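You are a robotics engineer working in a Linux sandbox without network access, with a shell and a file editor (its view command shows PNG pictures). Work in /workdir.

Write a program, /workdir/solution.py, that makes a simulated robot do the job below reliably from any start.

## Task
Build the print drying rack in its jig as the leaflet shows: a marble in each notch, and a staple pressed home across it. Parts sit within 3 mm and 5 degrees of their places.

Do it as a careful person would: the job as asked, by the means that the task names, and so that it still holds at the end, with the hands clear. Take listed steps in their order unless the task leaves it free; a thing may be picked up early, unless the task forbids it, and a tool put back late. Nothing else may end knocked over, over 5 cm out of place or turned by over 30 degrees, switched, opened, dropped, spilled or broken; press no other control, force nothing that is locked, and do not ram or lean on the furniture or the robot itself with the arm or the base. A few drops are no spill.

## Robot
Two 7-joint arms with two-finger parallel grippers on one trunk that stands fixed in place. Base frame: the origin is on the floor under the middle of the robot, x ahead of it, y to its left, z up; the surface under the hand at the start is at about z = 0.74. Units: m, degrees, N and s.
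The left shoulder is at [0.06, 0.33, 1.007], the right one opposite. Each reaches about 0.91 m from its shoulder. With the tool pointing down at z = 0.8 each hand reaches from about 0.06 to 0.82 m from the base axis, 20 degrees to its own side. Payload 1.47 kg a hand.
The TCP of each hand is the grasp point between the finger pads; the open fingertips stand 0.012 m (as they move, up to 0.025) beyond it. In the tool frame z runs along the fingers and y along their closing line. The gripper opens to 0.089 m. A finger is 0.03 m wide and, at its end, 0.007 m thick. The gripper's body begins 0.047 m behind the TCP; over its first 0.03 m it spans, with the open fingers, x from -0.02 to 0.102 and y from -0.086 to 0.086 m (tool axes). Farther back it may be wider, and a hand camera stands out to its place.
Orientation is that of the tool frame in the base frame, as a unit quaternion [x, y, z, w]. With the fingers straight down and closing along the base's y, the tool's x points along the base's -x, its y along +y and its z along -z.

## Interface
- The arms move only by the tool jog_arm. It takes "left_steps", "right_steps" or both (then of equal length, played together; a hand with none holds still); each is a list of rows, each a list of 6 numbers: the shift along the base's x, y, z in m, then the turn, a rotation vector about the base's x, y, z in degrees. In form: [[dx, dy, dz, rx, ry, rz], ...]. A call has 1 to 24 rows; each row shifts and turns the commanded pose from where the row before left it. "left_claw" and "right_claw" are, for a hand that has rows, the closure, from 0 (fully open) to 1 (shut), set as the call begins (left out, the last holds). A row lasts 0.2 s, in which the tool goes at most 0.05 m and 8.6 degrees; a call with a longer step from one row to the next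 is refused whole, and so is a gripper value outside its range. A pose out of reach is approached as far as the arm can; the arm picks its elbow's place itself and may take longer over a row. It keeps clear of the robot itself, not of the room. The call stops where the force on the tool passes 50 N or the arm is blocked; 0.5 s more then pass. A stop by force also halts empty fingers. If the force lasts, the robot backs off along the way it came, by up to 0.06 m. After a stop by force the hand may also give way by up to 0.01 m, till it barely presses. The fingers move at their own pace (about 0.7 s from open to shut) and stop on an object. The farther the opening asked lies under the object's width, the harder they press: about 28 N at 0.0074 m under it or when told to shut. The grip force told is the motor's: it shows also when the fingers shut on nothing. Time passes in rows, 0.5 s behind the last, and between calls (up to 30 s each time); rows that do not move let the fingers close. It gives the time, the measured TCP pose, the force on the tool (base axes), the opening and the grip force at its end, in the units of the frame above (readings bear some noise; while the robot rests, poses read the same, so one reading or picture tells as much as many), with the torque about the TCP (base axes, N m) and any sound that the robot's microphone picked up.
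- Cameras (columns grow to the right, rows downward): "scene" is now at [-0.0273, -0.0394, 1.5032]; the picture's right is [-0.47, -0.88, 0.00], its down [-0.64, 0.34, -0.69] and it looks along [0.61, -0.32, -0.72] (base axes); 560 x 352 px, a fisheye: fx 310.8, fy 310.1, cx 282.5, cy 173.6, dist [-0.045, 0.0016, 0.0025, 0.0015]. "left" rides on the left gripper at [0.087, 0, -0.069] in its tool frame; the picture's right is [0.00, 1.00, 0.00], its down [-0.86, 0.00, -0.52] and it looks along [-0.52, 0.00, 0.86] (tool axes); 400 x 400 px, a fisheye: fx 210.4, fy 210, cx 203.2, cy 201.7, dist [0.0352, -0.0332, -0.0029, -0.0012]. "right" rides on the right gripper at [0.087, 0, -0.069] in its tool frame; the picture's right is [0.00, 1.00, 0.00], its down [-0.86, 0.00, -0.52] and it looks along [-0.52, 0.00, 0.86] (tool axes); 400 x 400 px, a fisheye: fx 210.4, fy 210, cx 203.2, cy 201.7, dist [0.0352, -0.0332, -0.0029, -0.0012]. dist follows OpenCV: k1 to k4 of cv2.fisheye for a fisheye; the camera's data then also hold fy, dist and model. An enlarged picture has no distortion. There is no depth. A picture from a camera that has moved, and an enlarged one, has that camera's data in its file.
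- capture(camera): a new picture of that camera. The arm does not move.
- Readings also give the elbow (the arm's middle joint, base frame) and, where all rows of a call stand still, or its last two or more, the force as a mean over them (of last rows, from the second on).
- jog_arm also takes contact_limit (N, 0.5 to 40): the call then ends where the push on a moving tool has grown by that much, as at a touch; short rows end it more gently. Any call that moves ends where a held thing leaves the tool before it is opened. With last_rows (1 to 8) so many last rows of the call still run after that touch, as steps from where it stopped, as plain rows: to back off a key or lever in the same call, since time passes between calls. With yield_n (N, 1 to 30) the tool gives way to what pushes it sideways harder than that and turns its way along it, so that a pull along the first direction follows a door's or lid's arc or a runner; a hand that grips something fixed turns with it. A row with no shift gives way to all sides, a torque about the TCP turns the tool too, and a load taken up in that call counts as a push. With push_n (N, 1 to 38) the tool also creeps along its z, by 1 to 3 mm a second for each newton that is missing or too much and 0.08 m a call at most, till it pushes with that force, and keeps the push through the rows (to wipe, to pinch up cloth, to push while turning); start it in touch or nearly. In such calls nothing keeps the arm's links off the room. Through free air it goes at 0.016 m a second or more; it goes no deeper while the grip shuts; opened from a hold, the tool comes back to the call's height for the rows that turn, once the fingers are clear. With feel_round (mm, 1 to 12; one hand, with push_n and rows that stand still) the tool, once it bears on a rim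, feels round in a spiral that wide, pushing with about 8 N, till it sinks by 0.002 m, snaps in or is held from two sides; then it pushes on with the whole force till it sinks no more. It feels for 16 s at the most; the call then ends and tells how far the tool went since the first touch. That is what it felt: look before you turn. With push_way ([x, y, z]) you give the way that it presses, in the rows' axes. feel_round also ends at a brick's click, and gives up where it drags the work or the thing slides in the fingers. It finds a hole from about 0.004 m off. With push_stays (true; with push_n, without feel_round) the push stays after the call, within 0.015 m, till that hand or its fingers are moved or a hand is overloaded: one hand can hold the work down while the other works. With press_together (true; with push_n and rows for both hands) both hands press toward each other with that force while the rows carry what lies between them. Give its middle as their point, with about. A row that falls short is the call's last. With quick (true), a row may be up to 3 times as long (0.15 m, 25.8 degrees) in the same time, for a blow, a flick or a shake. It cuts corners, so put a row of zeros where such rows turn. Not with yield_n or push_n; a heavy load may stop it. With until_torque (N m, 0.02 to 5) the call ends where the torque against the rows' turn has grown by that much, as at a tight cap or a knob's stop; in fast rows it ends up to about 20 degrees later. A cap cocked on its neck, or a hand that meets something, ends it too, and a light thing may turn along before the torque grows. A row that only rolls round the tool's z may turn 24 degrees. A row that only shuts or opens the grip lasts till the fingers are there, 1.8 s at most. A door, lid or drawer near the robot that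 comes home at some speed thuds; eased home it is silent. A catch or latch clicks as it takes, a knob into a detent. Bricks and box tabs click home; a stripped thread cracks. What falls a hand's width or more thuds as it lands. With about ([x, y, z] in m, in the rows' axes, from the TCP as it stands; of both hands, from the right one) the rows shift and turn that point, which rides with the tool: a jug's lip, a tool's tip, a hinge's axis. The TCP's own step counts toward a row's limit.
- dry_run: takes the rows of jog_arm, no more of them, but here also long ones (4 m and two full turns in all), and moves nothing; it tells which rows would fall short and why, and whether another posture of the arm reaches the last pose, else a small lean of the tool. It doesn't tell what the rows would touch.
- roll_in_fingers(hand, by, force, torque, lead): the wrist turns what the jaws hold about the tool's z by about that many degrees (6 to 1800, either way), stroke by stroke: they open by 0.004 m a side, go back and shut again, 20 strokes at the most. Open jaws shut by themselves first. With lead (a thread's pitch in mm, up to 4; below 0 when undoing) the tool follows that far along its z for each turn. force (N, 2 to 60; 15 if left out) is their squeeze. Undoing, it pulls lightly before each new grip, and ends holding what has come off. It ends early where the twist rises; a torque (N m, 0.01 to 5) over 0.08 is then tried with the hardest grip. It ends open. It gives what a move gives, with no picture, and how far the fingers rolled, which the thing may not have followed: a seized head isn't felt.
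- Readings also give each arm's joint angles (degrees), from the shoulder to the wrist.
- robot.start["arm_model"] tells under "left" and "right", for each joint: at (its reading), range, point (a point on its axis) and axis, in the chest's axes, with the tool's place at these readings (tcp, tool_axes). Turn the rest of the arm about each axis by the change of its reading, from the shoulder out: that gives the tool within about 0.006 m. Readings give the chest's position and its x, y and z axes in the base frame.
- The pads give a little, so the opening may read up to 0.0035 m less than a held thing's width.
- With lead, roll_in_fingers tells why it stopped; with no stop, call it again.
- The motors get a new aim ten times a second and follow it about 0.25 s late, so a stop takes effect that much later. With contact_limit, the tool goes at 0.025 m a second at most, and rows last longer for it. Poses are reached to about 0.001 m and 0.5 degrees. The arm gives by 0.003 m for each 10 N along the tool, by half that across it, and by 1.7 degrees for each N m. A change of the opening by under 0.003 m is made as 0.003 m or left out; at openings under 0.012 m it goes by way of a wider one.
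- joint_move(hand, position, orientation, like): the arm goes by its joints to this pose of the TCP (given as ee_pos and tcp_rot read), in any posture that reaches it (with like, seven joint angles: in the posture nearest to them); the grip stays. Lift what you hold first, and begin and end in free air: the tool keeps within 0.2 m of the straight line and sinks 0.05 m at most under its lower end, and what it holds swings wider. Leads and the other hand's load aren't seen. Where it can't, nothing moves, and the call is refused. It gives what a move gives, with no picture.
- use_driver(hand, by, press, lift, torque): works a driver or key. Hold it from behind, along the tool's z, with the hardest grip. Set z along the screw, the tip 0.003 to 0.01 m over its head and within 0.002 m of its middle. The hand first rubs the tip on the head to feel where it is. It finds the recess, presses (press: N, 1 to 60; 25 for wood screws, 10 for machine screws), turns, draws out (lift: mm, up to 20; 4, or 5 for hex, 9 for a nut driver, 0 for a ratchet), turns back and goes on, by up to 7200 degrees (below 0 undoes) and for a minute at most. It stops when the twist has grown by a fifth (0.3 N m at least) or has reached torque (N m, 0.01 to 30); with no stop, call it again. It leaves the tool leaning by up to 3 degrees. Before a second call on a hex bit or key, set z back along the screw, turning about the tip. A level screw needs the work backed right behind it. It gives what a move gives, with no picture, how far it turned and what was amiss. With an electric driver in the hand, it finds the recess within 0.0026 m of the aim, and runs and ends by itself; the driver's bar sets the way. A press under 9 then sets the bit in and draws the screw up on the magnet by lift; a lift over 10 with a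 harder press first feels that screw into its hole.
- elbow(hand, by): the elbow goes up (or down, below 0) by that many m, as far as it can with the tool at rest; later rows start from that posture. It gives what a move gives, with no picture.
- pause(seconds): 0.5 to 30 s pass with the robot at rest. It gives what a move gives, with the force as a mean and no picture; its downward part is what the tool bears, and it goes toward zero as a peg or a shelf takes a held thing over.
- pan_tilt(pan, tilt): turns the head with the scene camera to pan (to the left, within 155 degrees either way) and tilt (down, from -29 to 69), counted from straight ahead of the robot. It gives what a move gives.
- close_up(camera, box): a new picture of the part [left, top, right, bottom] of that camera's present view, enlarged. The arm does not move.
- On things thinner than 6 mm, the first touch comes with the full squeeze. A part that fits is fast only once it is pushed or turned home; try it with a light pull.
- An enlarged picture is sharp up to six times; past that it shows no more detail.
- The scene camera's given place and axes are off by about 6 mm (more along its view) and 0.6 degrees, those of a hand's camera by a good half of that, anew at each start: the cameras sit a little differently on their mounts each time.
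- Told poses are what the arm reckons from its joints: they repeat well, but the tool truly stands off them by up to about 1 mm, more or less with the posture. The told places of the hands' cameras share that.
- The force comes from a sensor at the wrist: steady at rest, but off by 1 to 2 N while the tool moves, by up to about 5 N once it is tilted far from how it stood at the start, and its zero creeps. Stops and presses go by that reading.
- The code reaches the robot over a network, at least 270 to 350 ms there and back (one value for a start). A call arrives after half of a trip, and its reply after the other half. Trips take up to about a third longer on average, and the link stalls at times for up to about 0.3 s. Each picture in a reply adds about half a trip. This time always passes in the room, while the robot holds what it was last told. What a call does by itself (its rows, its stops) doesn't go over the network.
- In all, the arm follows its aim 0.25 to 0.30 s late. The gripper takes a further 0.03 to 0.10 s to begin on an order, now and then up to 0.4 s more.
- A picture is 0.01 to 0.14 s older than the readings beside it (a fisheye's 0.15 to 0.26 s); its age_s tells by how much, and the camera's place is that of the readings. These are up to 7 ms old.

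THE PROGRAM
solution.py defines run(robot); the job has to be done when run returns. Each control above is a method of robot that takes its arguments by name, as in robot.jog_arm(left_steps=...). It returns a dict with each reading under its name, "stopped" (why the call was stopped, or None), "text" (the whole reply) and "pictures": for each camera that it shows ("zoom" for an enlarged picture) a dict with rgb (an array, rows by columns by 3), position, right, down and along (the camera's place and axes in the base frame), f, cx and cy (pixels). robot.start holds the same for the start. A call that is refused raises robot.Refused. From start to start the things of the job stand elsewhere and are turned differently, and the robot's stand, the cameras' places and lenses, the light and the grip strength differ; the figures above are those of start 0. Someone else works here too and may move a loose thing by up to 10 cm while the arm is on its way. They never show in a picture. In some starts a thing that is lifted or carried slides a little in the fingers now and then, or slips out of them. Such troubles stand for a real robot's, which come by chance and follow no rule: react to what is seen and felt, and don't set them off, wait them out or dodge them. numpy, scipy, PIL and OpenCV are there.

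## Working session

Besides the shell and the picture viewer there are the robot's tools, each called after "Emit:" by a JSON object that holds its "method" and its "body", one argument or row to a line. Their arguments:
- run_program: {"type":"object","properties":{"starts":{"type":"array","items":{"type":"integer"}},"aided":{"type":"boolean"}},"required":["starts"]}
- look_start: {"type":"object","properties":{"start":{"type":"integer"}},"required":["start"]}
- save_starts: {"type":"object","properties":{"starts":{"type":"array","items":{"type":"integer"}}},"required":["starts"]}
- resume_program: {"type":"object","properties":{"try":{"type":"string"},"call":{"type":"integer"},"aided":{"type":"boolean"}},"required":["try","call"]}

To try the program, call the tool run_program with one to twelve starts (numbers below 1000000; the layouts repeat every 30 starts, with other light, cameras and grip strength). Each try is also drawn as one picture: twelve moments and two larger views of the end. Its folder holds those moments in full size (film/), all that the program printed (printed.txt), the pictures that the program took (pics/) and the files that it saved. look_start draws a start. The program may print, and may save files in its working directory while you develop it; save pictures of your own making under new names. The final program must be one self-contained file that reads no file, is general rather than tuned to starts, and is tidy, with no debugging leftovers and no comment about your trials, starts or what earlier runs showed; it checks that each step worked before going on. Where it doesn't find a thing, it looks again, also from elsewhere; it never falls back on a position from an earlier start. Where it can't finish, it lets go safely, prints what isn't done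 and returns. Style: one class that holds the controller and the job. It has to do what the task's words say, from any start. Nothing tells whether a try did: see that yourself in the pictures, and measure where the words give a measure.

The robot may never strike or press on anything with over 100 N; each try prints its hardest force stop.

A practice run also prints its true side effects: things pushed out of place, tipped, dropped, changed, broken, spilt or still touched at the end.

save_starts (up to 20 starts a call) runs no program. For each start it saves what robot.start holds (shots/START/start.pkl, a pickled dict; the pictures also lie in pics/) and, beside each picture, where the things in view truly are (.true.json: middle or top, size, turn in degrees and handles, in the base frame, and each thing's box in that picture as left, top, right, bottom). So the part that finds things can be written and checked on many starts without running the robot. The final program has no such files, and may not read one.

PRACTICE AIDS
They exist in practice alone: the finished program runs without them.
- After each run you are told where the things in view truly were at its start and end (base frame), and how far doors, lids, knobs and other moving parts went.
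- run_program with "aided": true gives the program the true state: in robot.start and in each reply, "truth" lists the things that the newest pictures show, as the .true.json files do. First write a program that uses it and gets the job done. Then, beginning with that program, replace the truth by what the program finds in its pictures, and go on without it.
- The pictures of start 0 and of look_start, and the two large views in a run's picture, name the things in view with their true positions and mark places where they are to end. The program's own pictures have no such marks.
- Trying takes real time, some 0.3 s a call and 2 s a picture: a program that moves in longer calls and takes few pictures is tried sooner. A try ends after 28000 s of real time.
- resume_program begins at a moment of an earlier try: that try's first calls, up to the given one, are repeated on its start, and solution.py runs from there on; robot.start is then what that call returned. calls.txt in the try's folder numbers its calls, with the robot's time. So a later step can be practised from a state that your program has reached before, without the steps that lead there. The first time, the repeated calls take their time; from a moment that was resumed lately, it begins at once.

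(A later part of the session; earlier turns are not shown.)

```bash
cd /workdir; mkdir -p dev; cat > dev/truth.py <<'E'
import json,glob,pickle
def truth(i):
    d={}
    for f in glob.glob(f'/workdir/shots/{i}/pics/*.true.json'):
        for t in json.load(open(f))['things']:
            d[t['name']+str(t.get('centre'))]=t
    return list(d.values())
def start(i): return pickle.load(open(f'/workdir/shots/{i}/start.pkl','rb'))
E
cd dev; python3 -c "
from truth import *
for i in range(30):
    T=truth(i)
    print(i, 'rail',[(t['centre'][:2],t['yaw']) for t in T if 'notched' in t['name']], 'leaf',[(t['centre'][:2],t['yaw']) for t in T if 'rack leaflet' in t['name']])
    print('    marb',[t['centre'] for t in T if 'marble' in t['name']])
    print('    stap',[(t['centre'],t['yaw']) for t in T if 'staple' in t['name']])
    print('    other',sorted(set(t['name'] for t in T if not any(w in t['name'] for w in ['marble','staple','notched','rack leaflet','sample box '])))[:14])
"
```

```text
0 rail [([0.437, -0.227], 58.0)] leaf [([0.798, -0.248], -96.0)]
    marb [[0.646, -0.314, 0.75], [0.604, -0.108, 0.759], [0.609, -0.212, 0.759]]
    stap [([0.5, -0.005, 0.757], -90.0), ([0.545, -0.005, 0.757], -90.0), ([0.59, -0.005, 0.757], -90.0)]
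    other ['blue bundle', 'white sample box']
1 rail [([0.442, -0.258], -114.0)] leaf []
    marb [[0.485, -0.497, 0.75], [0.567, -0.483, 0.75], [0.629, -0.496, 0.75]]
    stap []
    other ['blue bundle']
2 rail [([0.506, -0.19], -94.0)] leaf []
    marb [[0.744, -0.453, 0.75], [0.624, -0.202, 0.75], [0.607, -0.472, 0.75]]
    stap [([0.6, -0.005, 0.757], -90.0)]
    other ['blue bundle', 'white sample box']
3 rail [([0.44, -0.233], -87.0)] leaf []
    marb [[0.668, -0.122, 0.75], [0.515, -0.157, 0.75], [0.671, -0.273, 0.75]]
    stap [([0.5, -0.005, 0.757], -90.0), ([0.545, -0.005, 0.757], -90.0), ([0.59, -0.005, 0.757], -90.0)]
    other ['blue bundle']
4 rail [([0.471, -0.261], -95.0)] leaf []
    marb [[0.647, -0.215, 0.75], [0.414, -0.472, 0.75], [0.572, -0.24, 0.759]]
    stap [([0.5, -0.055, 0.757], -90.0), ([0.545, -0.055, 0.757], -90.0)]
    other ['blue bundle', 'white sample box']
5 rail [([0.442, -0.213], 90.0)] leaf [([0.77, -0.191], -90.0)]
    marb [[0.61, -0.233, 0.75], [0.425, -0.446, 0.75], [0.542, -0.228, 0.759]]
    stap [([0.45, -0.005, 0.757], -90.0), ([0.495, -0.005, 0.757], -90.0), ([0.54, -0.005, 0.757], -90.0)]
    other ['blue bundle', 'white sample box']
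6 rail [([0.379, -0.35], -109.0)] leaf []
    marb [[0.592, -0.409, 0.75], [0.677, -0.316, 0.75], [0.612, -0.343, 0.75]]
    stap [([0.45, -0.005, 0.757], -90.0), ([0.54, -0.005, 0.757], -90.0)]
    other ['blue bundle']
7 rail [([0.474, -0.308], 87.0)] leaf []
    marb [[0.568, -0.545, 0.75], [0.599, -0.263, 0.759], [0.571, -0.436, 0.75]]
    stap [([0.55, -0.105, 0.757], -90.0)]
    other ['blue bundle']
8 rail [([0.516, -0.27], -91.0)] leaf []
    marb [[0.573, -0.227, 0.75], [0.556, -0.498, 0.75], [0.445, -0.298, 0.75]]
    stap [([0.55, -0.055, 0.757], -90.0), ([0.595, -0.055, 0.757], -90.0), ([0.64, -0.055, 0.757], -90.0)]
    other ['blue bundle']
9 rail [([0.475, -0.229], -97.0)] leaf []
    marb [[0.382, -0.252, 0.75], [0.4, -0.29, 0.75], [0.557, -0.403, 0.764]]
    stap []
    other ['blue bundle']
10 rail [([0.318, -0.202], -77.0)] leaf [([0.667, -0.215], -83.0)]
    marb [[0.431, -0.393, 0.764], [0.51, -0.161, 0.75], [0.508, -0.424, 0.75]]
    stap [([0.35, -0.005, 0.757], -90.0), ([0.395, -0.005, 0.757], -90.0), ([0.44, -0.005, 0.757], -90.0)]
    other ['blue bundle', 'white sample box']
11 rail [([0.39, -0.239], -70.0)] leaf []
    marb [[0.52, -0.314, 0.759], [0.527, -0.099, 0.759], [0.61, -0.214, 0.75]]
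    stap [([0.45, -0.005, 0.757], -90.0), ([0.495, -0.005, 0.757], -90.0), ([0.54, -0.005, 0.757], -90.0)]
    other ['blue bundle', 'white sample box']
12 rail [([0.312, -0.181], -100.0)] leaf [([0.69, -0.24], -81.0)]
    marb [[0.304, -0.39, 0.75], [0.56, -0.118, 0.75], [0.526, -0.383, 0.75]]
    stap [([0.35, -0.005, 0.757], -90.0), ([0.395, -0.005, 0.757], -90.0), ([0.44, -0.005, 0.757], -90.0)]
    other ['blue bundle', 'white sample box']
13 rail [([0.366, -0.233], -89.0)] leaf [([0.768, -0.228], -94.0)]
    marb [[0.575, -0.479, 0.75], [0.523, -0.164, 0.759], [0.517, -0.283, 0.759]]
    stap [([0.45, -0.005, 0.757], -90.0), ([0.495, -0.005, 0.757], -90.0), ([0.54, -0.005, 0.757], -90.0)]
    other ['blue bundle']
14 rail [([0.544, -0.213], -93.0)] leaf []
    marb [[0.664, -0.462, 0.75], [0.746, -0.315, 0.75], [0.571, -0.454, 0.75]]
    stap [([0.55, -0.005, 0.757], -90.0), ([0.595, -0.005, 0.757], -90.0)]
    other ['blue bundle', 'white sample box']
15 rail [([0.489, -0.215], 93.0)] leaf []
    marb [[0.639, -0.163, 0.759], [0.622, -0.218, 0.759], [0.713, -0.355, 0.75]]
    stap []
    other ['blue bundle', 'white sample box']
16 rail [([0.431, -0.186], -102.0)] leaf [([0.766, -0.18], -79.0)]
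    marb [[0.598, -0.236, 0.75], [0.335, -0.322, 0.75], [0.517, -0.362, 0.75]]
    stap [([0.45, -0.005, 0.757], -90.0), ([0.495, -0.005, 0.757], -90.0), ([0.54, -0.005, 0.757], -90.0)]
    other ['blue bundle', 'white sample box']
17 rail [([0.409, -0.301], 85.0)] leaf []
    marb [[0.493, -0.281, 0.75], [0.518, -0.195, 0.75], [0.566, -0.289, 0.759]]
    stap [([0.545, -0.055, 0.757], -90.0)]
    other ['blue bundle']
18 rail [([0.438, -0.183], -80.0)] leaf [([0.783, -0.133], -101.0)]
    marb [[0.614, -0.121, 0.75], [0.328, -0.177, 0.75], [0.461, -0.324, 0.75]]
    stap [([0.45, -0.005, 0.757], -90.0), ([0.495, -0.005, 0.757], -90.0), ([0.54, -0.005, 0.757], -90.0)]
    other ['blue bundle']
19 rail [([0.431, -0.332], -94.0)] leaf []
    marb [[0.575, -0.27, 0.759], [0.617, -0.239, 0.759], [0.568, -0.308, 0.759]]
    stap [([0.5, -0.055, 0.757], -90.0), ([0.545, -0.055, 0.757], -90.0), ([0.59, -0.055, 0.757], -90.0)]
    other ['blue bundle', 'white sample box']
20 rail [([0.547, -0.254], -90.0)] leaf []
    marb [[0.495, -0.415, 0.75], [0.439, -0.192, 0.75], [0.697, -0.522, 0.75]]
    stap [([0.595, -0.055, 0.757], -90.0)]
    other ['blue bundle', 'white sample box']
21 rail [([0.4, -0.248], 88.0)] leaf [([0.777, -0.2], -108.0)]
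    marb [[0.339, -0.188, 0.75], [0.525, -0.159, 0.759], [0.467, -0.303, 0.75]]
    stap [([0.45, -0.005, 0.757], -90.0), ([0.495, -0.005, 0.757], -90.0), ([0.54, -0.005, 0.757], -90.0)]
    other ['blue bundle', 'white sample box']
22 rail [([0.408, -0.122], -88.0)] leaf []
    marb [[0.651, -0.354, 0.75], [0.486, -0.265, 0.75], [0.558, -0.459, 0.764]]
    stap [([0.5, -0.055, 0.757], -90.0), ([0.545, -0.055, 0.757], -90.0)]
    other ['blue bundle', 'white sample box']
23 rail [([0.489, -0.238], -95.0)] leaf [([0.818, -0.293], -82.0)]
    marb [[0.618, -0.495, 0.75], [0.529, -0.505, 0.75], [0.384, -0.205, 0.75]]
    stap [([0.5, -0.055, 0.757], -90.0), ([0.545, -0.055, 0.757], -90.0), ([0.59, -0.055, 0.757], -90.0)]
    other ['blue bundle']
24 rail [([0.514, -0.102], -96.0)] leaf [([0.842, -0.209], -91.0)]
    marb [[0.623, -0.394, 0.764], [0.501, -0.38, 0.75], [0.604, -0.124, 0.75]]
    stap [([0.6, -0.005, 0.757], -90.0), ([0.645, -0.005, 0.757], -90.0), ([0.69, -0.005, 0.757], -90.0)]
    other ['blue bundle', 'white sample box']
25 rail [([0.385, -0.319], 90.0)] leaf []
    marb [[0.609, -0.312, 0.75], [0.623, -0.467, 0.75], [0.61, -0.396, 0.75]]
    stap [([0.45, -0.105, 0.757], -90.0), ([0.495, -0.105, 0.757], -90.0), ([0.54, -0.105, 0.757], -90.0)]
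    other ['blue bundle', 'white sample box']
26 rail [([0.429, -0.242], -90.0)] leaf []
    marb [[0.575, -0.178, 0.759], [0.641, -0.375, 0.75], [0.523, -0.252, 0.75]]
    stap [([0.5, -0.005, 0.757], -90.0), ([0.545, -0.005, 0.757], -90.0), ([0.59, -0.005, 0.757], -90.0)]
    other ['blue bundle', 'white sample box']
27 rail [([0.458, -0.245], -84.0)] leaf []
    marb [[0.669, -0.22, 0.75], [0.52, -0.184, 0.75], [0.494, -0.385, 0.75]]
    stap [([0.5, -0.055, 0.757], -90.0), ([0.545, -0.055, 0.757], -90.0)]
    other ['blue bundle', 'white sample box']
28 rail [([0.488, -0.186], -95.0)] leaf []
    marb [[0.637, -0.416, 0.75], [0.393, -0.134, 0.75], [0.455, -0.431, 0.75]]
    stap [([0.5, -0.005, 0.757], -90.0), ([0.545, -0.005, 0.757], -90.0), ([0.59, -0.005, 0.757], -90.0)]
    other ['blue bundle', 'white sample box']
29 rail [([0.507, -0.22], 63.0)] leaf []
    marb [[0.458, -0.371, 0.75], [0.718, -0.068, 0.75], [0.698, -0.243, 0.75]]
    stap [([0.595, -0.005, 0.757], -90.0), ([0.64, -0.005, 0.757], -90.0)]
    other ['blue bundle', 'white sample box']
```

```bash
cd /workdir/dev; python3 -c "
from truth import *
import numpy as np, cv2
for k in range(0,30,6):
  rows=[]
  for i in range(k,k+6):
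    s=start(i); p=s['pictures']
    a=np.zeros((400,560,3),np.uint8); a[:352]=p['scene']['rgb']
    im=np.hstack([a,p['right']['rgb']]); cv2.putText(im,str(i),(5,390),0,1,(255,255,0),2)
    rows.append(im)
  cv2.imwrite(f'm{k}.png',np.hstack([np.vstack(rows[:3]),np.vstack(rows[3:])])[...,::-1])
"
```

```text
(no output)
```

View /workdir/dev/m0.png

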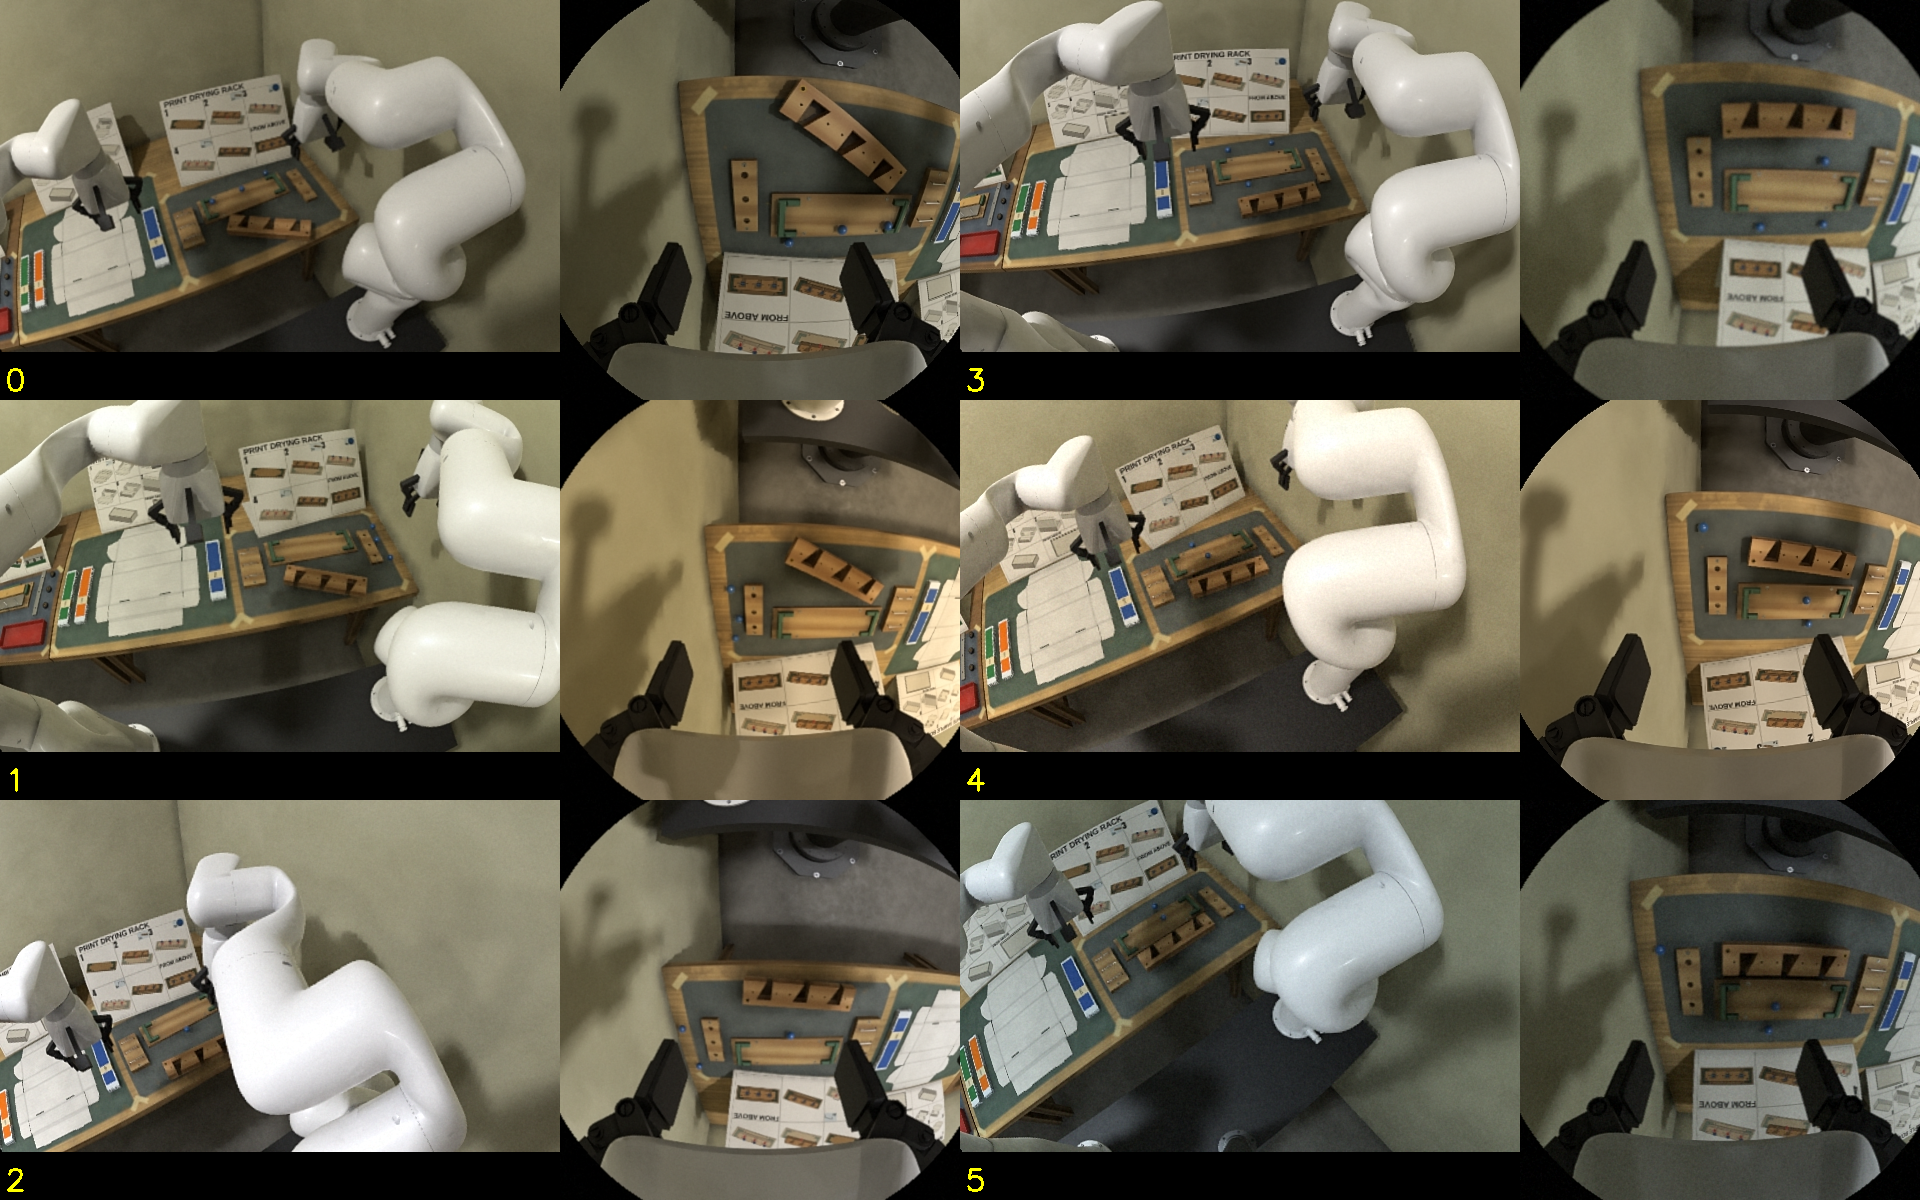

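```bash
cd /workdir; cat > solution.py <<'E'
import numpy as np, pickle
def run(robot):
    out=[]
    def cu(c,b):
        r=robot.close_up(camera=c,box=b); out.append(r); p=r['pictures']['zoom']
        print(c,b,r['t'] if 't' in r else None,{k:(v.shape if k=='rgb' else v) for k,v in p.items()}, list(r.keys()))
        return r
    cu('scene',[155,65,295,195])
    cu('scene',[160,95,220,145])
    cu('scene',[200,85,260,135])
    cu('scene',[235,75,295,125])
    cu('scene',[168,135,228,185])
    cu('scene',[205,125,265,175])
    cu('scene',[240,115,300,165])
    r=robot.jog_arm(right_steps=[[0.01,0.02,0,0,0,0]]*6); out.append(r)
    print(r['text'], r['pictures'].keys())
    cu('right',[100,60,300,260])
    cu('right',[140,70,270,200])
    cu('right',[130,170,300,260])
    cu('left',[90,150,180,240])
    pickle.dump(out,open('out.pkl','wb'))
E
```

```text
(no output)
```

Emit:
{"method": "run_program", "body": {
  "starts": [0],
  "aided": true
}}

```text
start 0: the program ran to its end; ended at 7 s after 12 calls; force stops 0; side effects: none; picture: runs/003_start0/film.png
truly, at the start (base frame, m): notched rail middle [0.437, -0.227, 0.753], turned 58.0 degrees; blue marble middle [0.646, -0.314, 0.75], turned -158.0 degrees; blue marble middle [0.604, -0.108, 0.759], turned -129.0 degrees; blue marble middle [0.609, -0.212, 0.759], turned 47.0 degrees; wire staple middle [0.5, -0.005, 0.757], turned -90.0 degrees; wire staple middle [0.545, -0.005, 0.757], turned -90.0 degrees; wire staple middle [0.59, -0.005, 0.757], turned -90.0 degrees; white sample box right front ear middle [0.478, 0.187, 0.741], turned to -0.0 degrees (shut 90.0, open 0.0); blue bundle middle [0.565, 0.105, 0.748], turned 0.0 degrees; white sample box right side middle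 [0.565, 0.187, 0.741], turned to 0.0 degrees (shut 90.0, open 0.0); white sample box wall top middle [0.447, 0.34, 0.741], turned to -0.0 degrees (shut 90.0, open 0.0); white sample box inner wall middle [0.418, 0.34, 0.741], turned to -0.0 degrees (shut 90.0, open 0.0); white sample box front wall middle [0.477, 0.34, 0.741], turned to -0.0 degrees (shut 90.0, open 0.0); white sample box right back ear middle [0.653, 0.187, 0.741], turned to 0.0 degrees (shut 90.0, open 0.0); white sample box middle [0.565, 0.34, 0.741], turned -90.0 degrees; drying rack leaflet middle [0.798, -0.248, 0.873], turned -96.0 degrees
truly, at the end (base frame, m): notched rail middle [0.437, -0.227, 0.753], turned 58.0 degrees; blue marble middle [0.646, -0.314, 0.75], turned -158.0 degrees; blue marble middle [0.604, -0.108, 0.759], turned -129.0 degrees; blue marble middle [0.609, -0.212, 0.759], turned 47.0 degrees; wire staple middle [0.5, -0.005, 0.757], turned -90.0 degrees; wire staple middle [0.545, -0.005, 0.757], turned -90.0 degrees; wire staple middle [0.59, -0.005, 0.757], turned -90.0 degrees; white sample box right front ear middle [0.478, 0.187, 0.741], turned to -0.0 degrees (shut 90.0, open 0.0); blue bundle middle [0.565, 0.105, 0.748], turned 0.0 degrees; white sample box right side middle [0.565, 0.187, 0.741], turned to 0.0 degrees (shut 90.0, open 0.0); drying rack leaflet middle [0.798, -0.248, 0.873], turned -96.0 degrees; white sample box wall top middle [0.447, 0.34, 0.741], turned to -0.0 degrees (shut 90.0, open 0.0); white sample box inner wall middle [0.418, 0.34, 0.741], turned to -0.0 degrees (shut 90.0, open 0.0); white sample box front wall middle [0.477, 0.34, 0.741], turned to -0.0 degrees (shut 90.0, open 0.0); white sample box right back ear middle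 [0.653, 0.187, 0.741], turned to 0.0 degrees (shut 90.0, open 0.0); white sample box middle [0.565, 0.34, 0.741], turned -90.0 degrees
truly, parts that move: white sample box right front ear turns from 90 (shut) to 0 (open) degrees: -0 at the start, -0 to -0 on the way, -0 at the end; white sample box right side turns from 90 (shut) to 0 (open) degrees: 0 at the start, 0 to 0 on the way, 0 at the end; white sample box wall top turns from 90 (shut) to 0 (open) degrees: -0 at the start, -0 to -0 on the way, -0 at the end; white sample box inner wall turns from 90 (shut) to 0 (open) degrees: -0 at the start, -0 to -0 on the way, -0 at the end; white sample box front wall turns from 90 (shut) to 0 (open) degrees: -0 at the start, -0 to -0 on the way, -0 at the end; white sample box right back ear turns from 90 (shut) to 0 (open) degrees: 0 at the start, 0 to 0 on the way, 0 at the end
, 'age_s': 0.205, 'rgb': (560, 560, 3)} ['stopped', 'text', '6.72 times; it has an f, cx and cy of its own', 'truth', 'pictures']
t: 5.2
left_ee_pos: [0.4448, 0.127, 1.0208]
left_tcp_rot: [0.0, 1.0, 0.0, 0.0]
left_wrist_force: [0.2, -0.1, 0.2]
left_wrist_torque: [0.01, 0.03, 0.0]
left_width: 0.0887
left_grip_force: 0.0
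left_joint angles: [52.1, -9.0, -22.7, 117.0, -3.7, 71.4, -149.2]
left_elbow: [0.0769, 0.341, 1.304]
right_ee_pos: [0.5118, -0.2443, 0.9978]
right_tcp_rot: [0.0, 1.0, -0.001, -0.001]
right_wrist_force: [-0.6, -0.3, -0.3]
right_wrist_torque: [0.03, -0.09, 0.01]
right_width: 0.0887
right_grip_force: 0.1
right_joint angles: [-75.1, -18.8, 77.7, 114.3, 19.4, 71.0, 175.4]
right_elbow: [0.0879, -0.236, 1.2882]
right joints allow a turn about the tool's z of: [30.0, -360.0]
chest position: [0.0001, -0.0, 1.007]
chest axes: [[1.0, 0.0, -0.0001], [0.0, 1.0, 0.0001], [0.0001, -0.0001, 1.0]]
head pan, tilt: [-27.9, 46.1] dict_keys([])
right [100, 60, 300, 260] None {'position': array([ 0.4241, -0.2444,  1.0668]), 'right': array([ 7.0e-04,  1.0e+00, -1.9e-03]), 'down': array([8.560e-01, 3.000e-04, 5.169e-01]), 'along': array([ 0.5169, -0.0021, -0.856 ]), 'f': 324.4, 'cx': 207.7, 'cy': 292.7, 'age_s': 0.249, 'rgb': (400, 400, 3)} ['stopped', 'text', '1.54 times; it has an f, cx and cy of its own', 'truth', 'pictures']
right [140, 70, 270, 200] None {'position': array([ 0.424 , -0.2439,  1.0668]), 'right': array([ 4.0e-04,  1.0e+00, -1.7e-03]), 'down': array([8.558e-01, 5.000e-04, 5.172e-01]), 'along': array([ 0.5172, -0.0018, -0.8558]), 'f': 541.4, 'cx': 193.9, 'cy': 404.1, 'age_s': 0.245, 'rgb': (400, 400, 3)} ['stopped', 'text', '2.57 times; it has an f, cx and cy of its own', 'truth', 'pictures']
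right [130, 170, 300, 260] None {'position': array([ 0.424 , -0.244 ,  1.0668]), 'right': array([ 5.0e-04,  1.0e+00, -1.8e-03]), 'down': array([8.558e-01, 5.000e-04, 5.173e-01]), 'along': array([ 0.5173, -0.0018, -0.8558]), 'f': 456.5, 'cx': 168.9, 'cy': 167.3, 'age_s': 0.261, 'rgb': (400, 400, 3)} ['stopped', 'text', '2.17 times; it has an f, cx and cy of its own', 'truth', 'pictures']
left [90, 150, 180, 240] None {'position': array([0.3586, 0.1272, 1.0904]), 'right': array([ 1.8e-03,  1.0e+00, -8.0e-04]), 'down': array([ 0.856 , -0.0011,  0.5171]), 'along': array([ 0.5171, -0.0015, -0.856 ]), 'f': 809.4, 'cx': 489.6, 'cy': 229.7, 'age_s': 0.204, 'rgb': (400, 400, 3)} ['stopped', 'text', '3.85 times; it has an f, cx and cy of its own', 'truth', 'pictures']
```

```bash
cd /workdir/runs/003_start0; ls -R . | head -70; cat calls.txt; head -c 2500 printed.txt
```

```text
.:
calls.txt
film
film.png
out.pkl
pics
printed.txt
solution.py

./film:
00_0s.png
01_0s.png
02_0s.png
03_5s.png
04_5s.png
05_5s.png
06_5s.png
07_5s.png
08_5s.png
09_7s.png
10_7s.png
11_7s.png

./pics:
000_left.json
000_left.png
000_right.json
000_right.png
000_scene.json
000_scene.png
001_zoom.json
001_zoom.png
002_zoom.json
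002_zoom.png
003_zoom.json
003_zoom.png
004_zoom.json
004_zoom.png
005_zoom.json
005_zoom.png
006_zoom.json
006_zoom.png
007_zoom.json
007_zoom.png
010_zoom.json
010_zoom.png
011_zoom.json
011_zoom.png
012_zoom.json
012_zoom.png
013_zoom.json
013_zoom.png
1 0.2 s close_up
2 0.7 s close_up
3 1.1 s close_up
4 1.6 s close_up
5 2.0 s close_up
6 2.5 s close_up
7 3.0 s close_up
8 5.2 s jog_arm
9 5.4 s close_up
10 5.9 s close_up
11 6.3 s close_up
12 6.8 s close_up
scene [155, 65, 295, 195] None {'position': array([-0.0273, -0.0394,  1.5032]), 'right': array([-0.4672, -0.8842,  0.    ]), 'down': array([-0.6374,  0.3368, -0.693 ]), 'along': array([ 0.6127, -0.3238, -0.7209]), 'f': 1108.3, 'cx': 512.8, 'cy': 457.8, 'age_s': 0.196, 'rgb': (560, 560, 3)} ['stopped', 'text', '3.57 times; it has an f, cx and cy of its own', 'truth', 'pictures']
scene [160, 95, 220, 145] None {'position': array([-0.0273, -0.0394,  1.5032]), 'right': array([-0.4672, -0.8841,  0.    ]), 'down': array([-0.6374,  0.3368, -0.693 ]), 'along': array([ 0.6127, -0.3238, -0.7209]), 'f': 2089.0, 'cx': 943.9, 'cy': 667.1, 'age_s': 0.185, 'rgb': (560, 560, 3)} ['stopped', 'text', '6.72 times; it has an f, cx and cy of its own', 'truth', 'pictures']
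scene [200, 85, 260, 135] None {'position': array([-0.0273, -0.0394,  1.5032]), 'right': array([-0.4672, -0.8841,  0.    ]), 'down': array([-0.6374,  0.3368, -0.693 ]), 'along': array([ 0.6127, -0.3238, -0.7209]), 'f': 2089.0, 'cx': 650.3, 'cy': 727.8, 'age_s': 0.201, 'rgb': (560, 560, 3)} ['stopped', 'text', '6.72 times; it has an f, cx and cy of its own', 'truth', 'pictures']
scene [235, 75, 295, 125] None {'position': array([-0.0273, -0.0394,  1.5032]), 'right': array([-0.4672, -0.8841,  0.    ]), 'down': array([-0.6374,  0.3368, -0.693 ]), 'along': array([ 0.6127, -0.3238, -0.7209]), 'f': 2089.0, 'cx': 403.5, 'cy': 793.6, 'age_s': 0.194, 'rgb': (560, 560, 3)} ['stopped', 'text', '6.72 times; it has an f, cx and cy of its own', 'truth', 'pictures']
scene [168, 135, 228, 185] None {'position': array([-0.0273, -0.0394,  1.5032]), 'right': array([-0.4672, -0.8841,  0.    ]), 'down': array([-0.6374,  0.3368, -0.693 ]), 'along': array([ 0.6127, -0.3238, -0.7209]), 'f': 2089.0, 'cx': 873.4, 'cy': 377.3, 'age_s': 0.186, 'rgb': (560, 560, 3)} ['stopped', 'text', '6.72 times; it has an f, cx and cy of its own', 'truth', 'pictures']
scene [205, 125, 265, 175] None {'position': array([-0.0273, -0.0394,  1.5032]), 'right': array([-0.4672, -0.8841,  0.    ]), 'down': array([-0.6374,  0.3368, -0.693 ]), 'along': array([ 0.6127, -0.3238, -0.7209]), 'f': 2089.0, 'cx': 607.9, 'cy': 444.5, 'age_s': 0.189, 'rgb': (560, 560, 3)} ['stopped', 'text', '6.72 times; it has an f, cx and cy of its own', 'truth', 'pictures']
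scene [240, 115, 300, 165] None {'position': array([-0.0273, -0.0394,  1.5032]), 'right': array([-0.4672, -0.8841,  0.    ]), 'down': array([-0.6374,  0.3368, -0.693 ]), 'along': array([ 0.6127, -0.3238, -0.7209]
```

View /workdir/runs/003_start0/film.png

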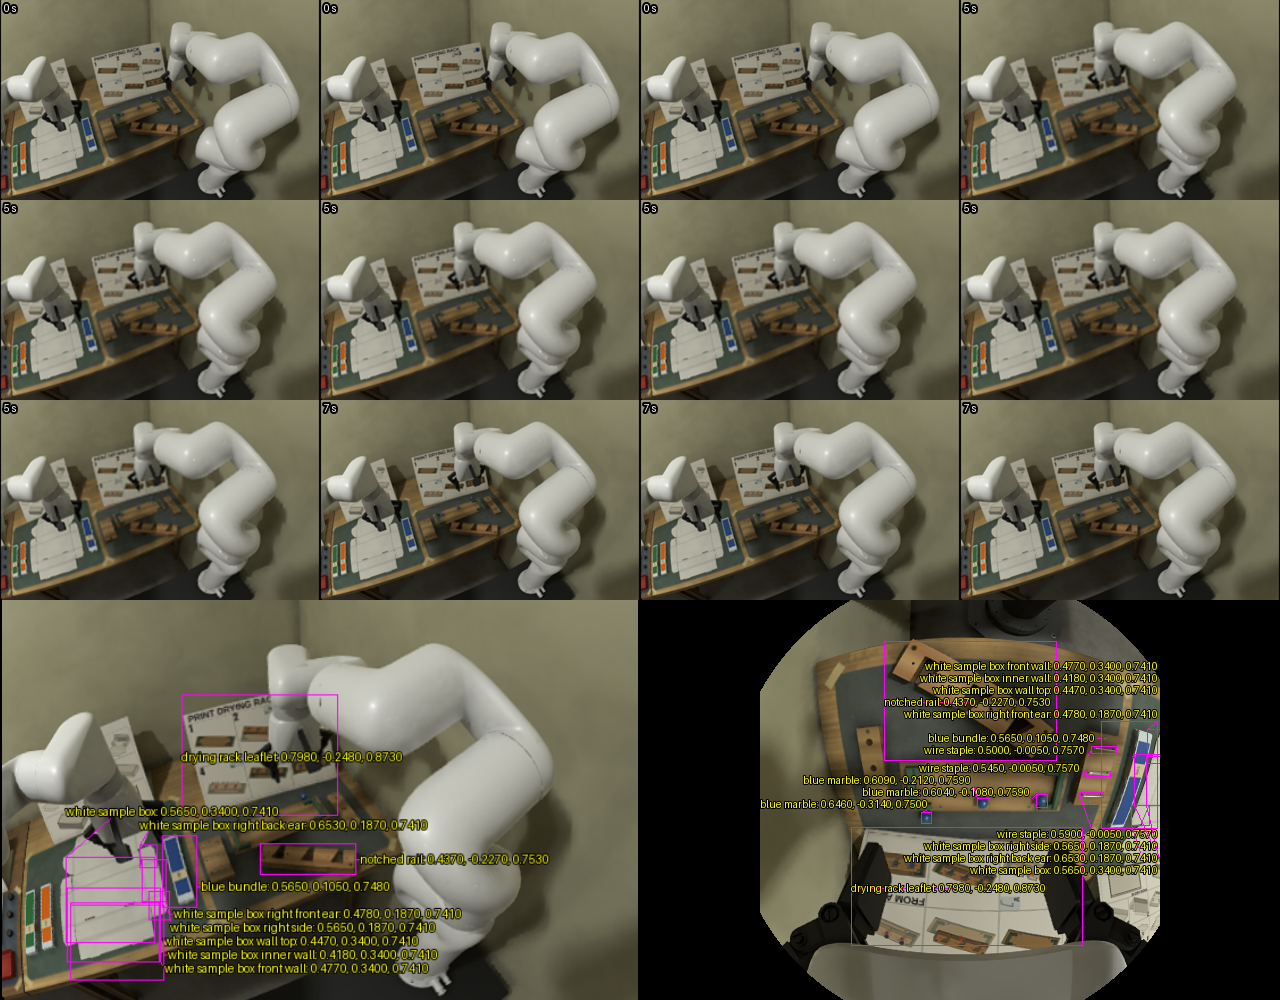

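```bash
cd /workdir; cat > dev/mont.py <<'E'
import sys,cv2,numpy as np
def mont(files,out,cols=3,size=None,gain=True):
    ims=[]
    for f in files:
        im=cv2.imread(f) if isinstance(f,str) else f
        if size: im=cv2.resize(im,(size,int(size*im.shape[0]/im.shape[1])),interpolation=cv2.INTER_CUBIC)
        if gain:
            g=235/max(1,np.percentile(im,99.5)); im=np.clip(im*g,0,255).astype(np.uint8)
        im=np.ascontiguousarray(im)
        if isinstance(f,str): cv2.putText(im,f.split('/')[-1][:-4],(3,14),0,0.45,(0,255,255),1)
        ims.append(im)
    h=max(i.shape[0] for i in ims); w=max(i.shape[1] for i in ims)
    rows=(len(ims)+cols-1)//cols
    M=np.zeros((h*rows,w*min(cols,len(ims)),3),np.uint8)
    for k,i in enumerate(ims): M[k//cols*h:k//cols*h+i.shape[0],k%cols*w:k%cols*w+i.shape[1]]=i
    cv2.imwrite(out,M)
if __name__=='__main__':
    mont(sys.argv[4:],sys.argv[1],int(sys.argv[2]),int(sys.argv[3]) or None)
E
cd runs/003_start0/pics; python3 /workdir/dev/mont.py /workdir/dev/a.png 3 0 00[2-7]_zoom.png;  python3 /workdir/dev/mont.py /workdir/dev/b.png 3 560 001_zoom.png 01?_zoom.png
```

```text
(no output)
```

View /workdir/dev/a.png

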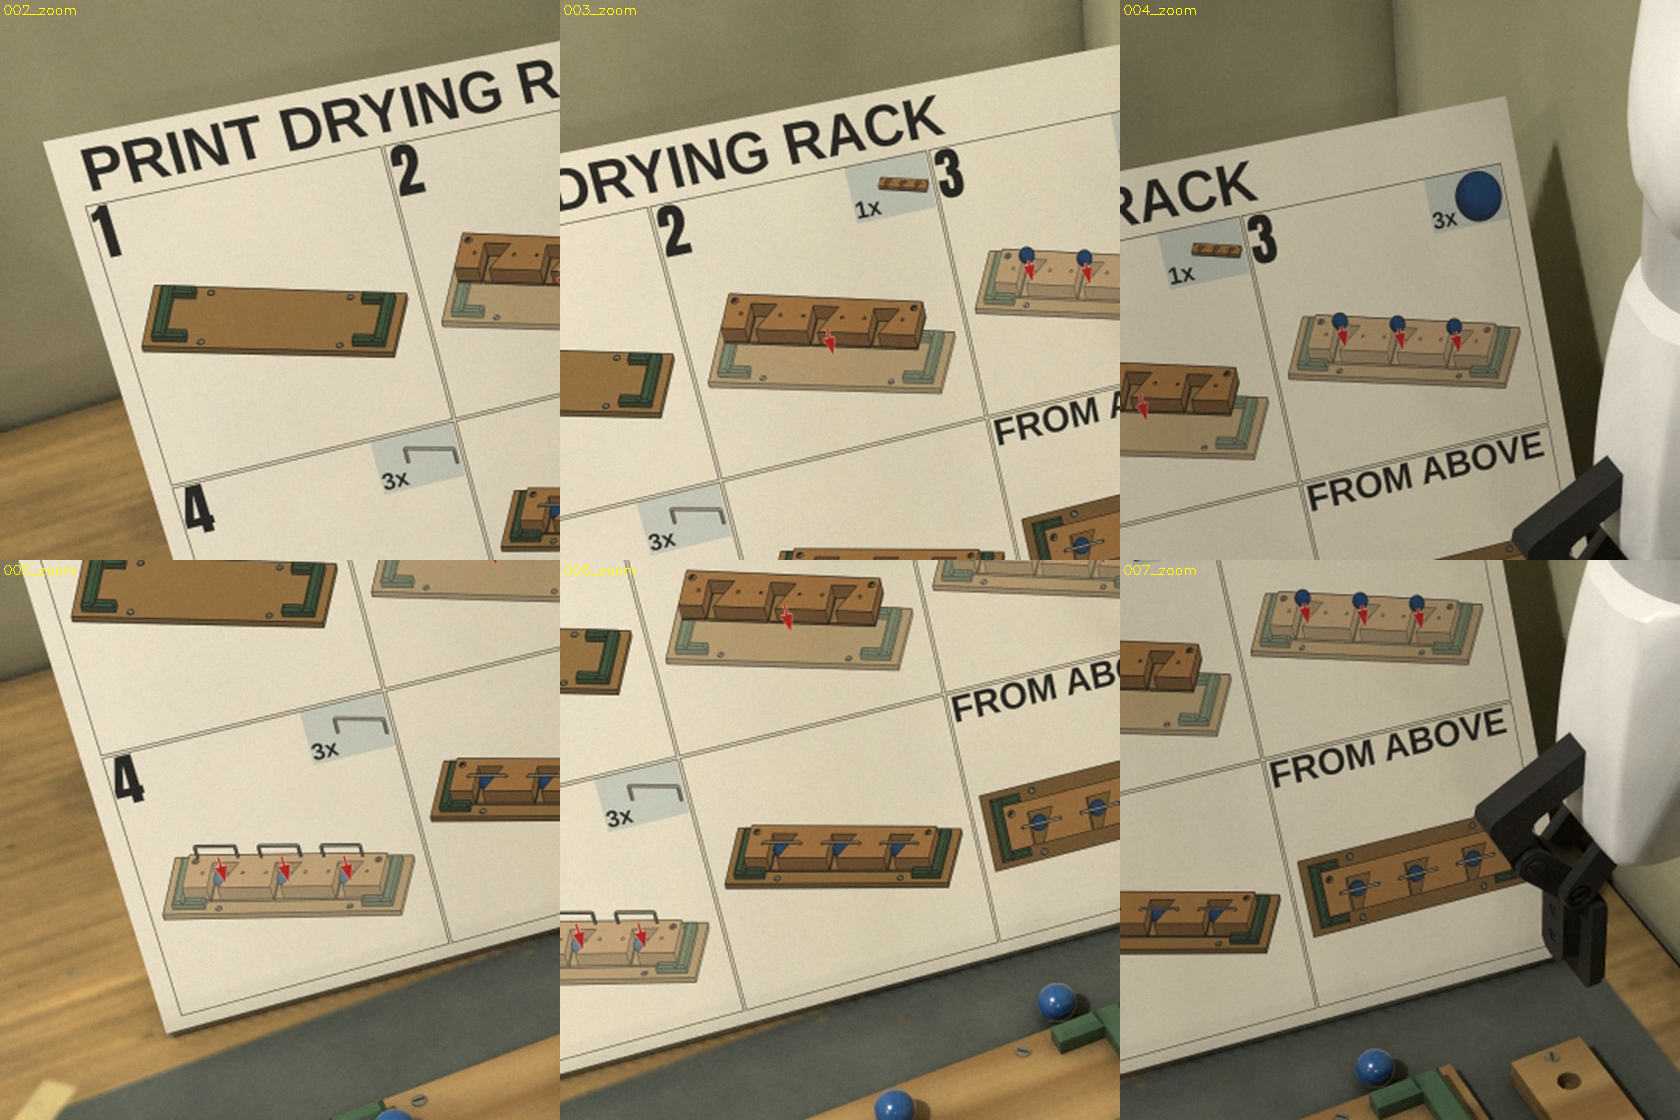

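View /workdir/dev/b.png

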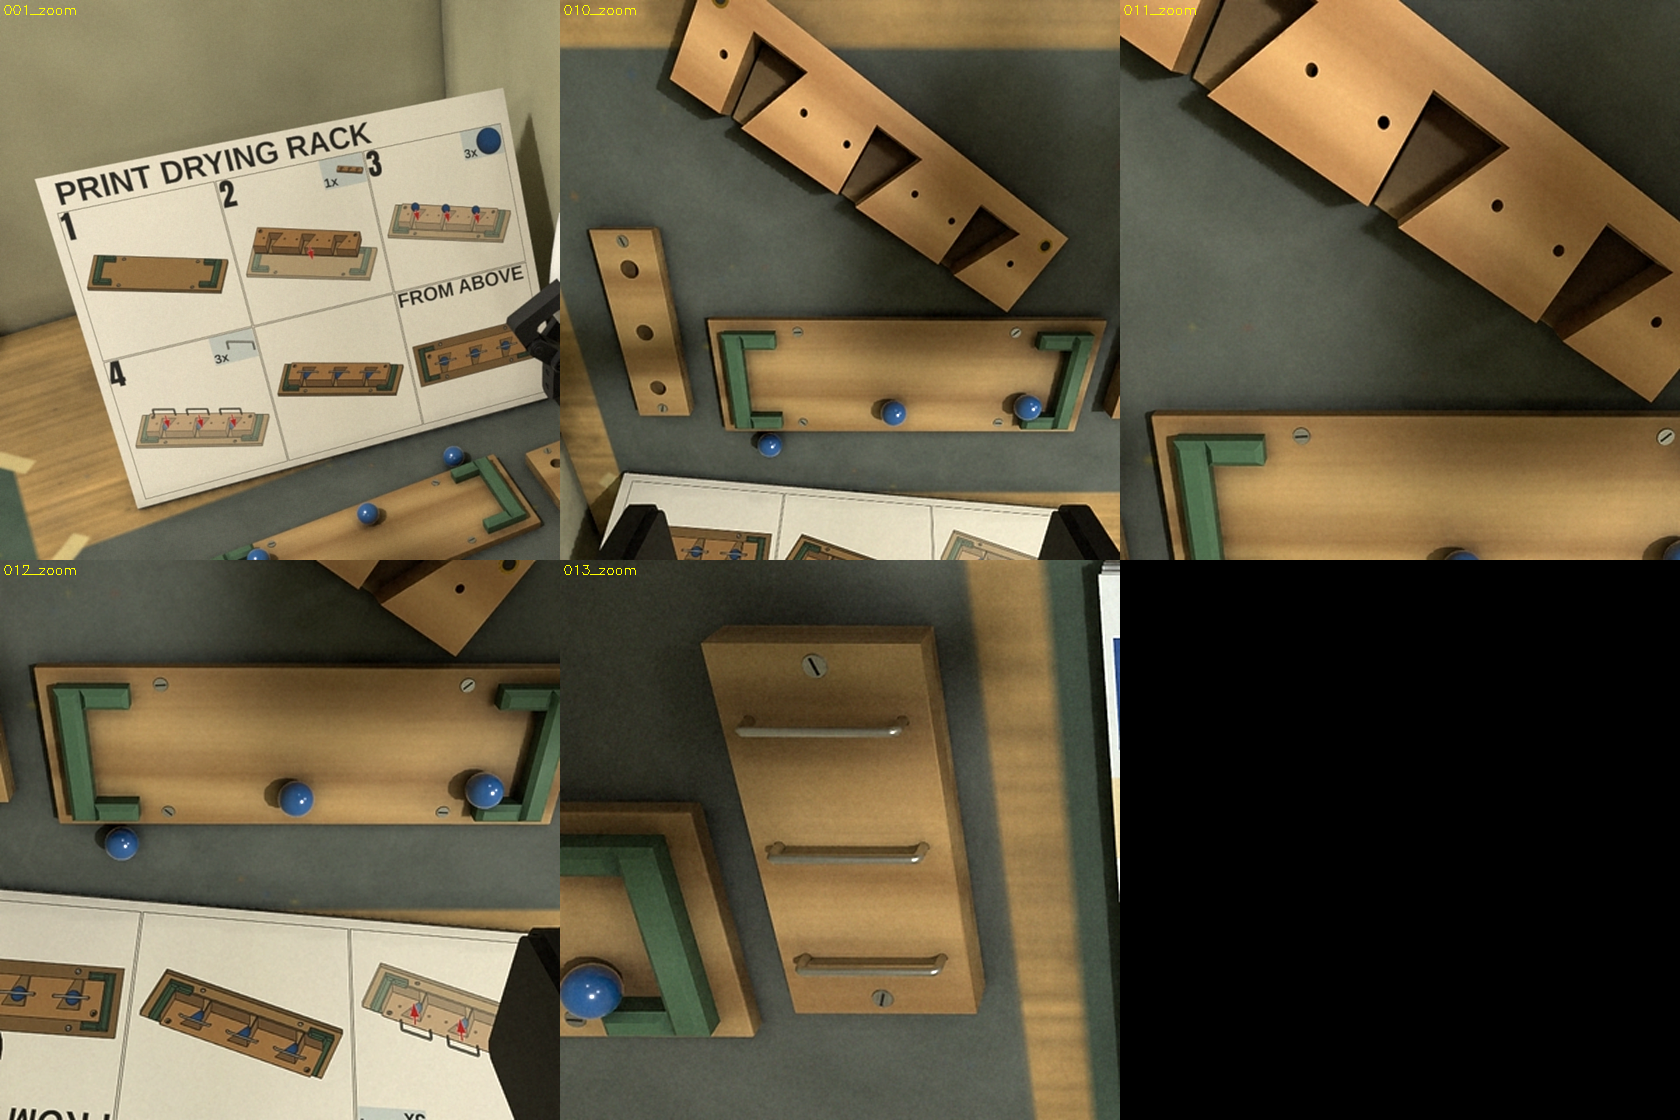

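```bash
cd /workdir/dev; python3 -c "
from truth import *
import numpy as np
from scipy.spatial.transform import Rotation as R
np.set_printoptions(precision=4,suppress=True,linewidth=200)
for i in range(0,12):
    s=start(i)
    for h in ['right']:
        p=s['pictures'][h]; M=R.from_quat(s[h+'_tcp_rot']).as_matrix()
        print(i,h,s[h+'_tcp_rot'],M.T@(p['position']-s[h+'_ee_pos']),M.T@p['along'],p['f'],p['fy'],p['cx'],p['cy'],p['dist'],s[h+'_joint angles'])
"
python3 -c "
from truth import *
import numpy as np, cv2
from mont import mont
def proj(p,X):
    d=X-p['position']; x=d@p['right'];y=d@p['down'];z=d@p['along']
    r=np.hypot(x,y); th=np.arctan2(r,z); k=p['dist']; td=th*(1+k[0]*th**2+k[1]*th**4+k[2]*th**6+k[3]*th**8)
    return p['cx']+p['f']*td*x/r,p['cy']+p['fy']*td*y/r
ims=[]
for i in range(30):
    p=start(i)['pictures']['right']
    xs=np.arange(0.95,0.15,-0.0025); ys=np.arange(0.1,-0.7,-0.0025)
    X=np.stack(list(np.meshgrid(xs,ys,indexing='ij'))+[np.full((len(xs),len(ys)),0.745)],-1)
    u,v=proj(p,X); im=cv2.remap(p['rgb'],u.astype('f4'),v.astype('f4'),cv2.INTER_LINEAR)[...,::-1].copy()
    cv2.putText(im,str(i),(5,310),0,0.8,(0,200,200),2); ims.append(im)
mont(ims,'a.png',6)
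"
```

```text
0 right [0.0, 1.0, 0.0, 0.0] [ 0.0877  0.0001 -0.0687] [-0.5174 -0.0018  0.8557] 210.4 210.0 203.2 201.7 [ 0.0352 -0.0332 -0.0029 -0.0012] [-56.5, -23.4, 45.0, 127.6, 17.3, 70.2, 160.0]
1 right [0.002, 1.0, 0.001, 0.0] [ 0.0857 -0.     -0.0662] [-0.5167  0.0001  0.8561] 210.4 210.0 203.2 201.7 [ 0.0352 -0.0332 -0.0029 -0.0012] [-60.9, -37.4, 29.3, 124.5, 17.4, 89.3, 143.1]
2 right [-0.001, 1.0, -0.002, 0.0] [ 0.0876 -0.     -0.0688] [-0.5171 -0.0003  0.8559] 210.4 210.0 203.2 201.7 [ 0.0352 -0.0332 -0.0029 -0.0012] [-54.7, -48.0, 41.9, 125.2, 29.7, 93.8, 158.4]
3 right [0.0, 1.0, 0.0, 0.0] [ 0.0875  0.     -0.069 ] [-0.5172  0.0002  0.8559] 210.4 210.0 203.2 201.7 [ 0.0352 -0.0332 -0.0029 -0.0012] [-67.6, -23.7, 54.7, 117.1, 19.6, 77.8, 160.3]
4 right [0.0, 1.0, 0.0, 0.001] [ 0.0876  0.     -0.069 ] [-0.5158  0.0014  0.8567] 210.4 210.0 203.2 201.7 [ 0.0352 -0.0332 -0.0029 -0.0012] [-72.8, -31.6, 42.0, 116.8, 20.6, 87.9, 143.9]
5 right [0.0, 1.0, 0.0, 0.0] [ 0.0876  0.     -0.0686] [-0.518   0.0012  0.8554] 210.4 210.0 203.2 201.7 [ 0.0352 -0.0332 -0.0029 -0.0012] [-51.7, -35.4, 39.6, 129.2, 22.0, 80.3, 158.3]
6 right [-0.002, 1.0, 0.0, 0.0] [ 0.0874  0.0004 -0.0691] [-0.5167 -0.0011  0.8561] 210.4 210.0 203.2 201.7 [ 0.0352 -0.0332 -0.0029 -0.0012] [-68.0, -64.1, 39.2, 136.3, 35.2, 99.5, 138.2]
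7 right [0.0, 1.0, 0.0, 0.0] [ 0.0876 -0.0001 -0.0688] [-0.5175  0.0008  0.8557] 210.4 210.0 203.2 201.7 [ 0.0352 -0.0332 -0.0029 -0.0012] [-58.2, -40.0, 32.9, 125.6, 20.4, 89.6, 147.9]
8 right [0.0, 1.0, -0.001, 0.0] [ 0.0876 -0.0002 -0.0692] [-0.516   0.0006  0.8566] 210.4 210.0 203.2 201.7 [ 0.0352 -0.0332 -0.0029 -0.0012] [-71.1, -44.3, 41.7, 133.8, 27.8, 83.1, 137.8]
9 right [0.0, 1.0, 0.0, 0.001] [ 0.0873  0.     -0.0691] [-0.5163 -0.0005  0.8564] 210.4 210.0 203.2 201.7 [ 0.0352 -0.0332 -0.0029 -0.0012] [-64.9, -41.3, 40.2, 121.3, 25.3, 92.3, 148.5]
10 right [-0.001, 1.0, -0.001, 0.0] [ 0.0876  0.     -0.0688] [-0.5172  0.0018  0.8559] 210.4 210.0 203.2 201.7 [ 0.0352 -0.0332 -0.0029 -0.0012] [-66.7, -36.5, 45.1, 122.8, 24.9, 85.2, 149.9]
11 right [0.0, 1.0, 0.0, 0.0] [ 0.0872  0.0002 -0.0692] [-0.5167  0.0009  0.8562] 210.4 210.0 203.2 201.7 [ 0.0352 -0.0332 -0.0029 -0.0012] [-64.9, -39.5, 48.4, 124.9, 28.6, 84.5, 153.2]
```

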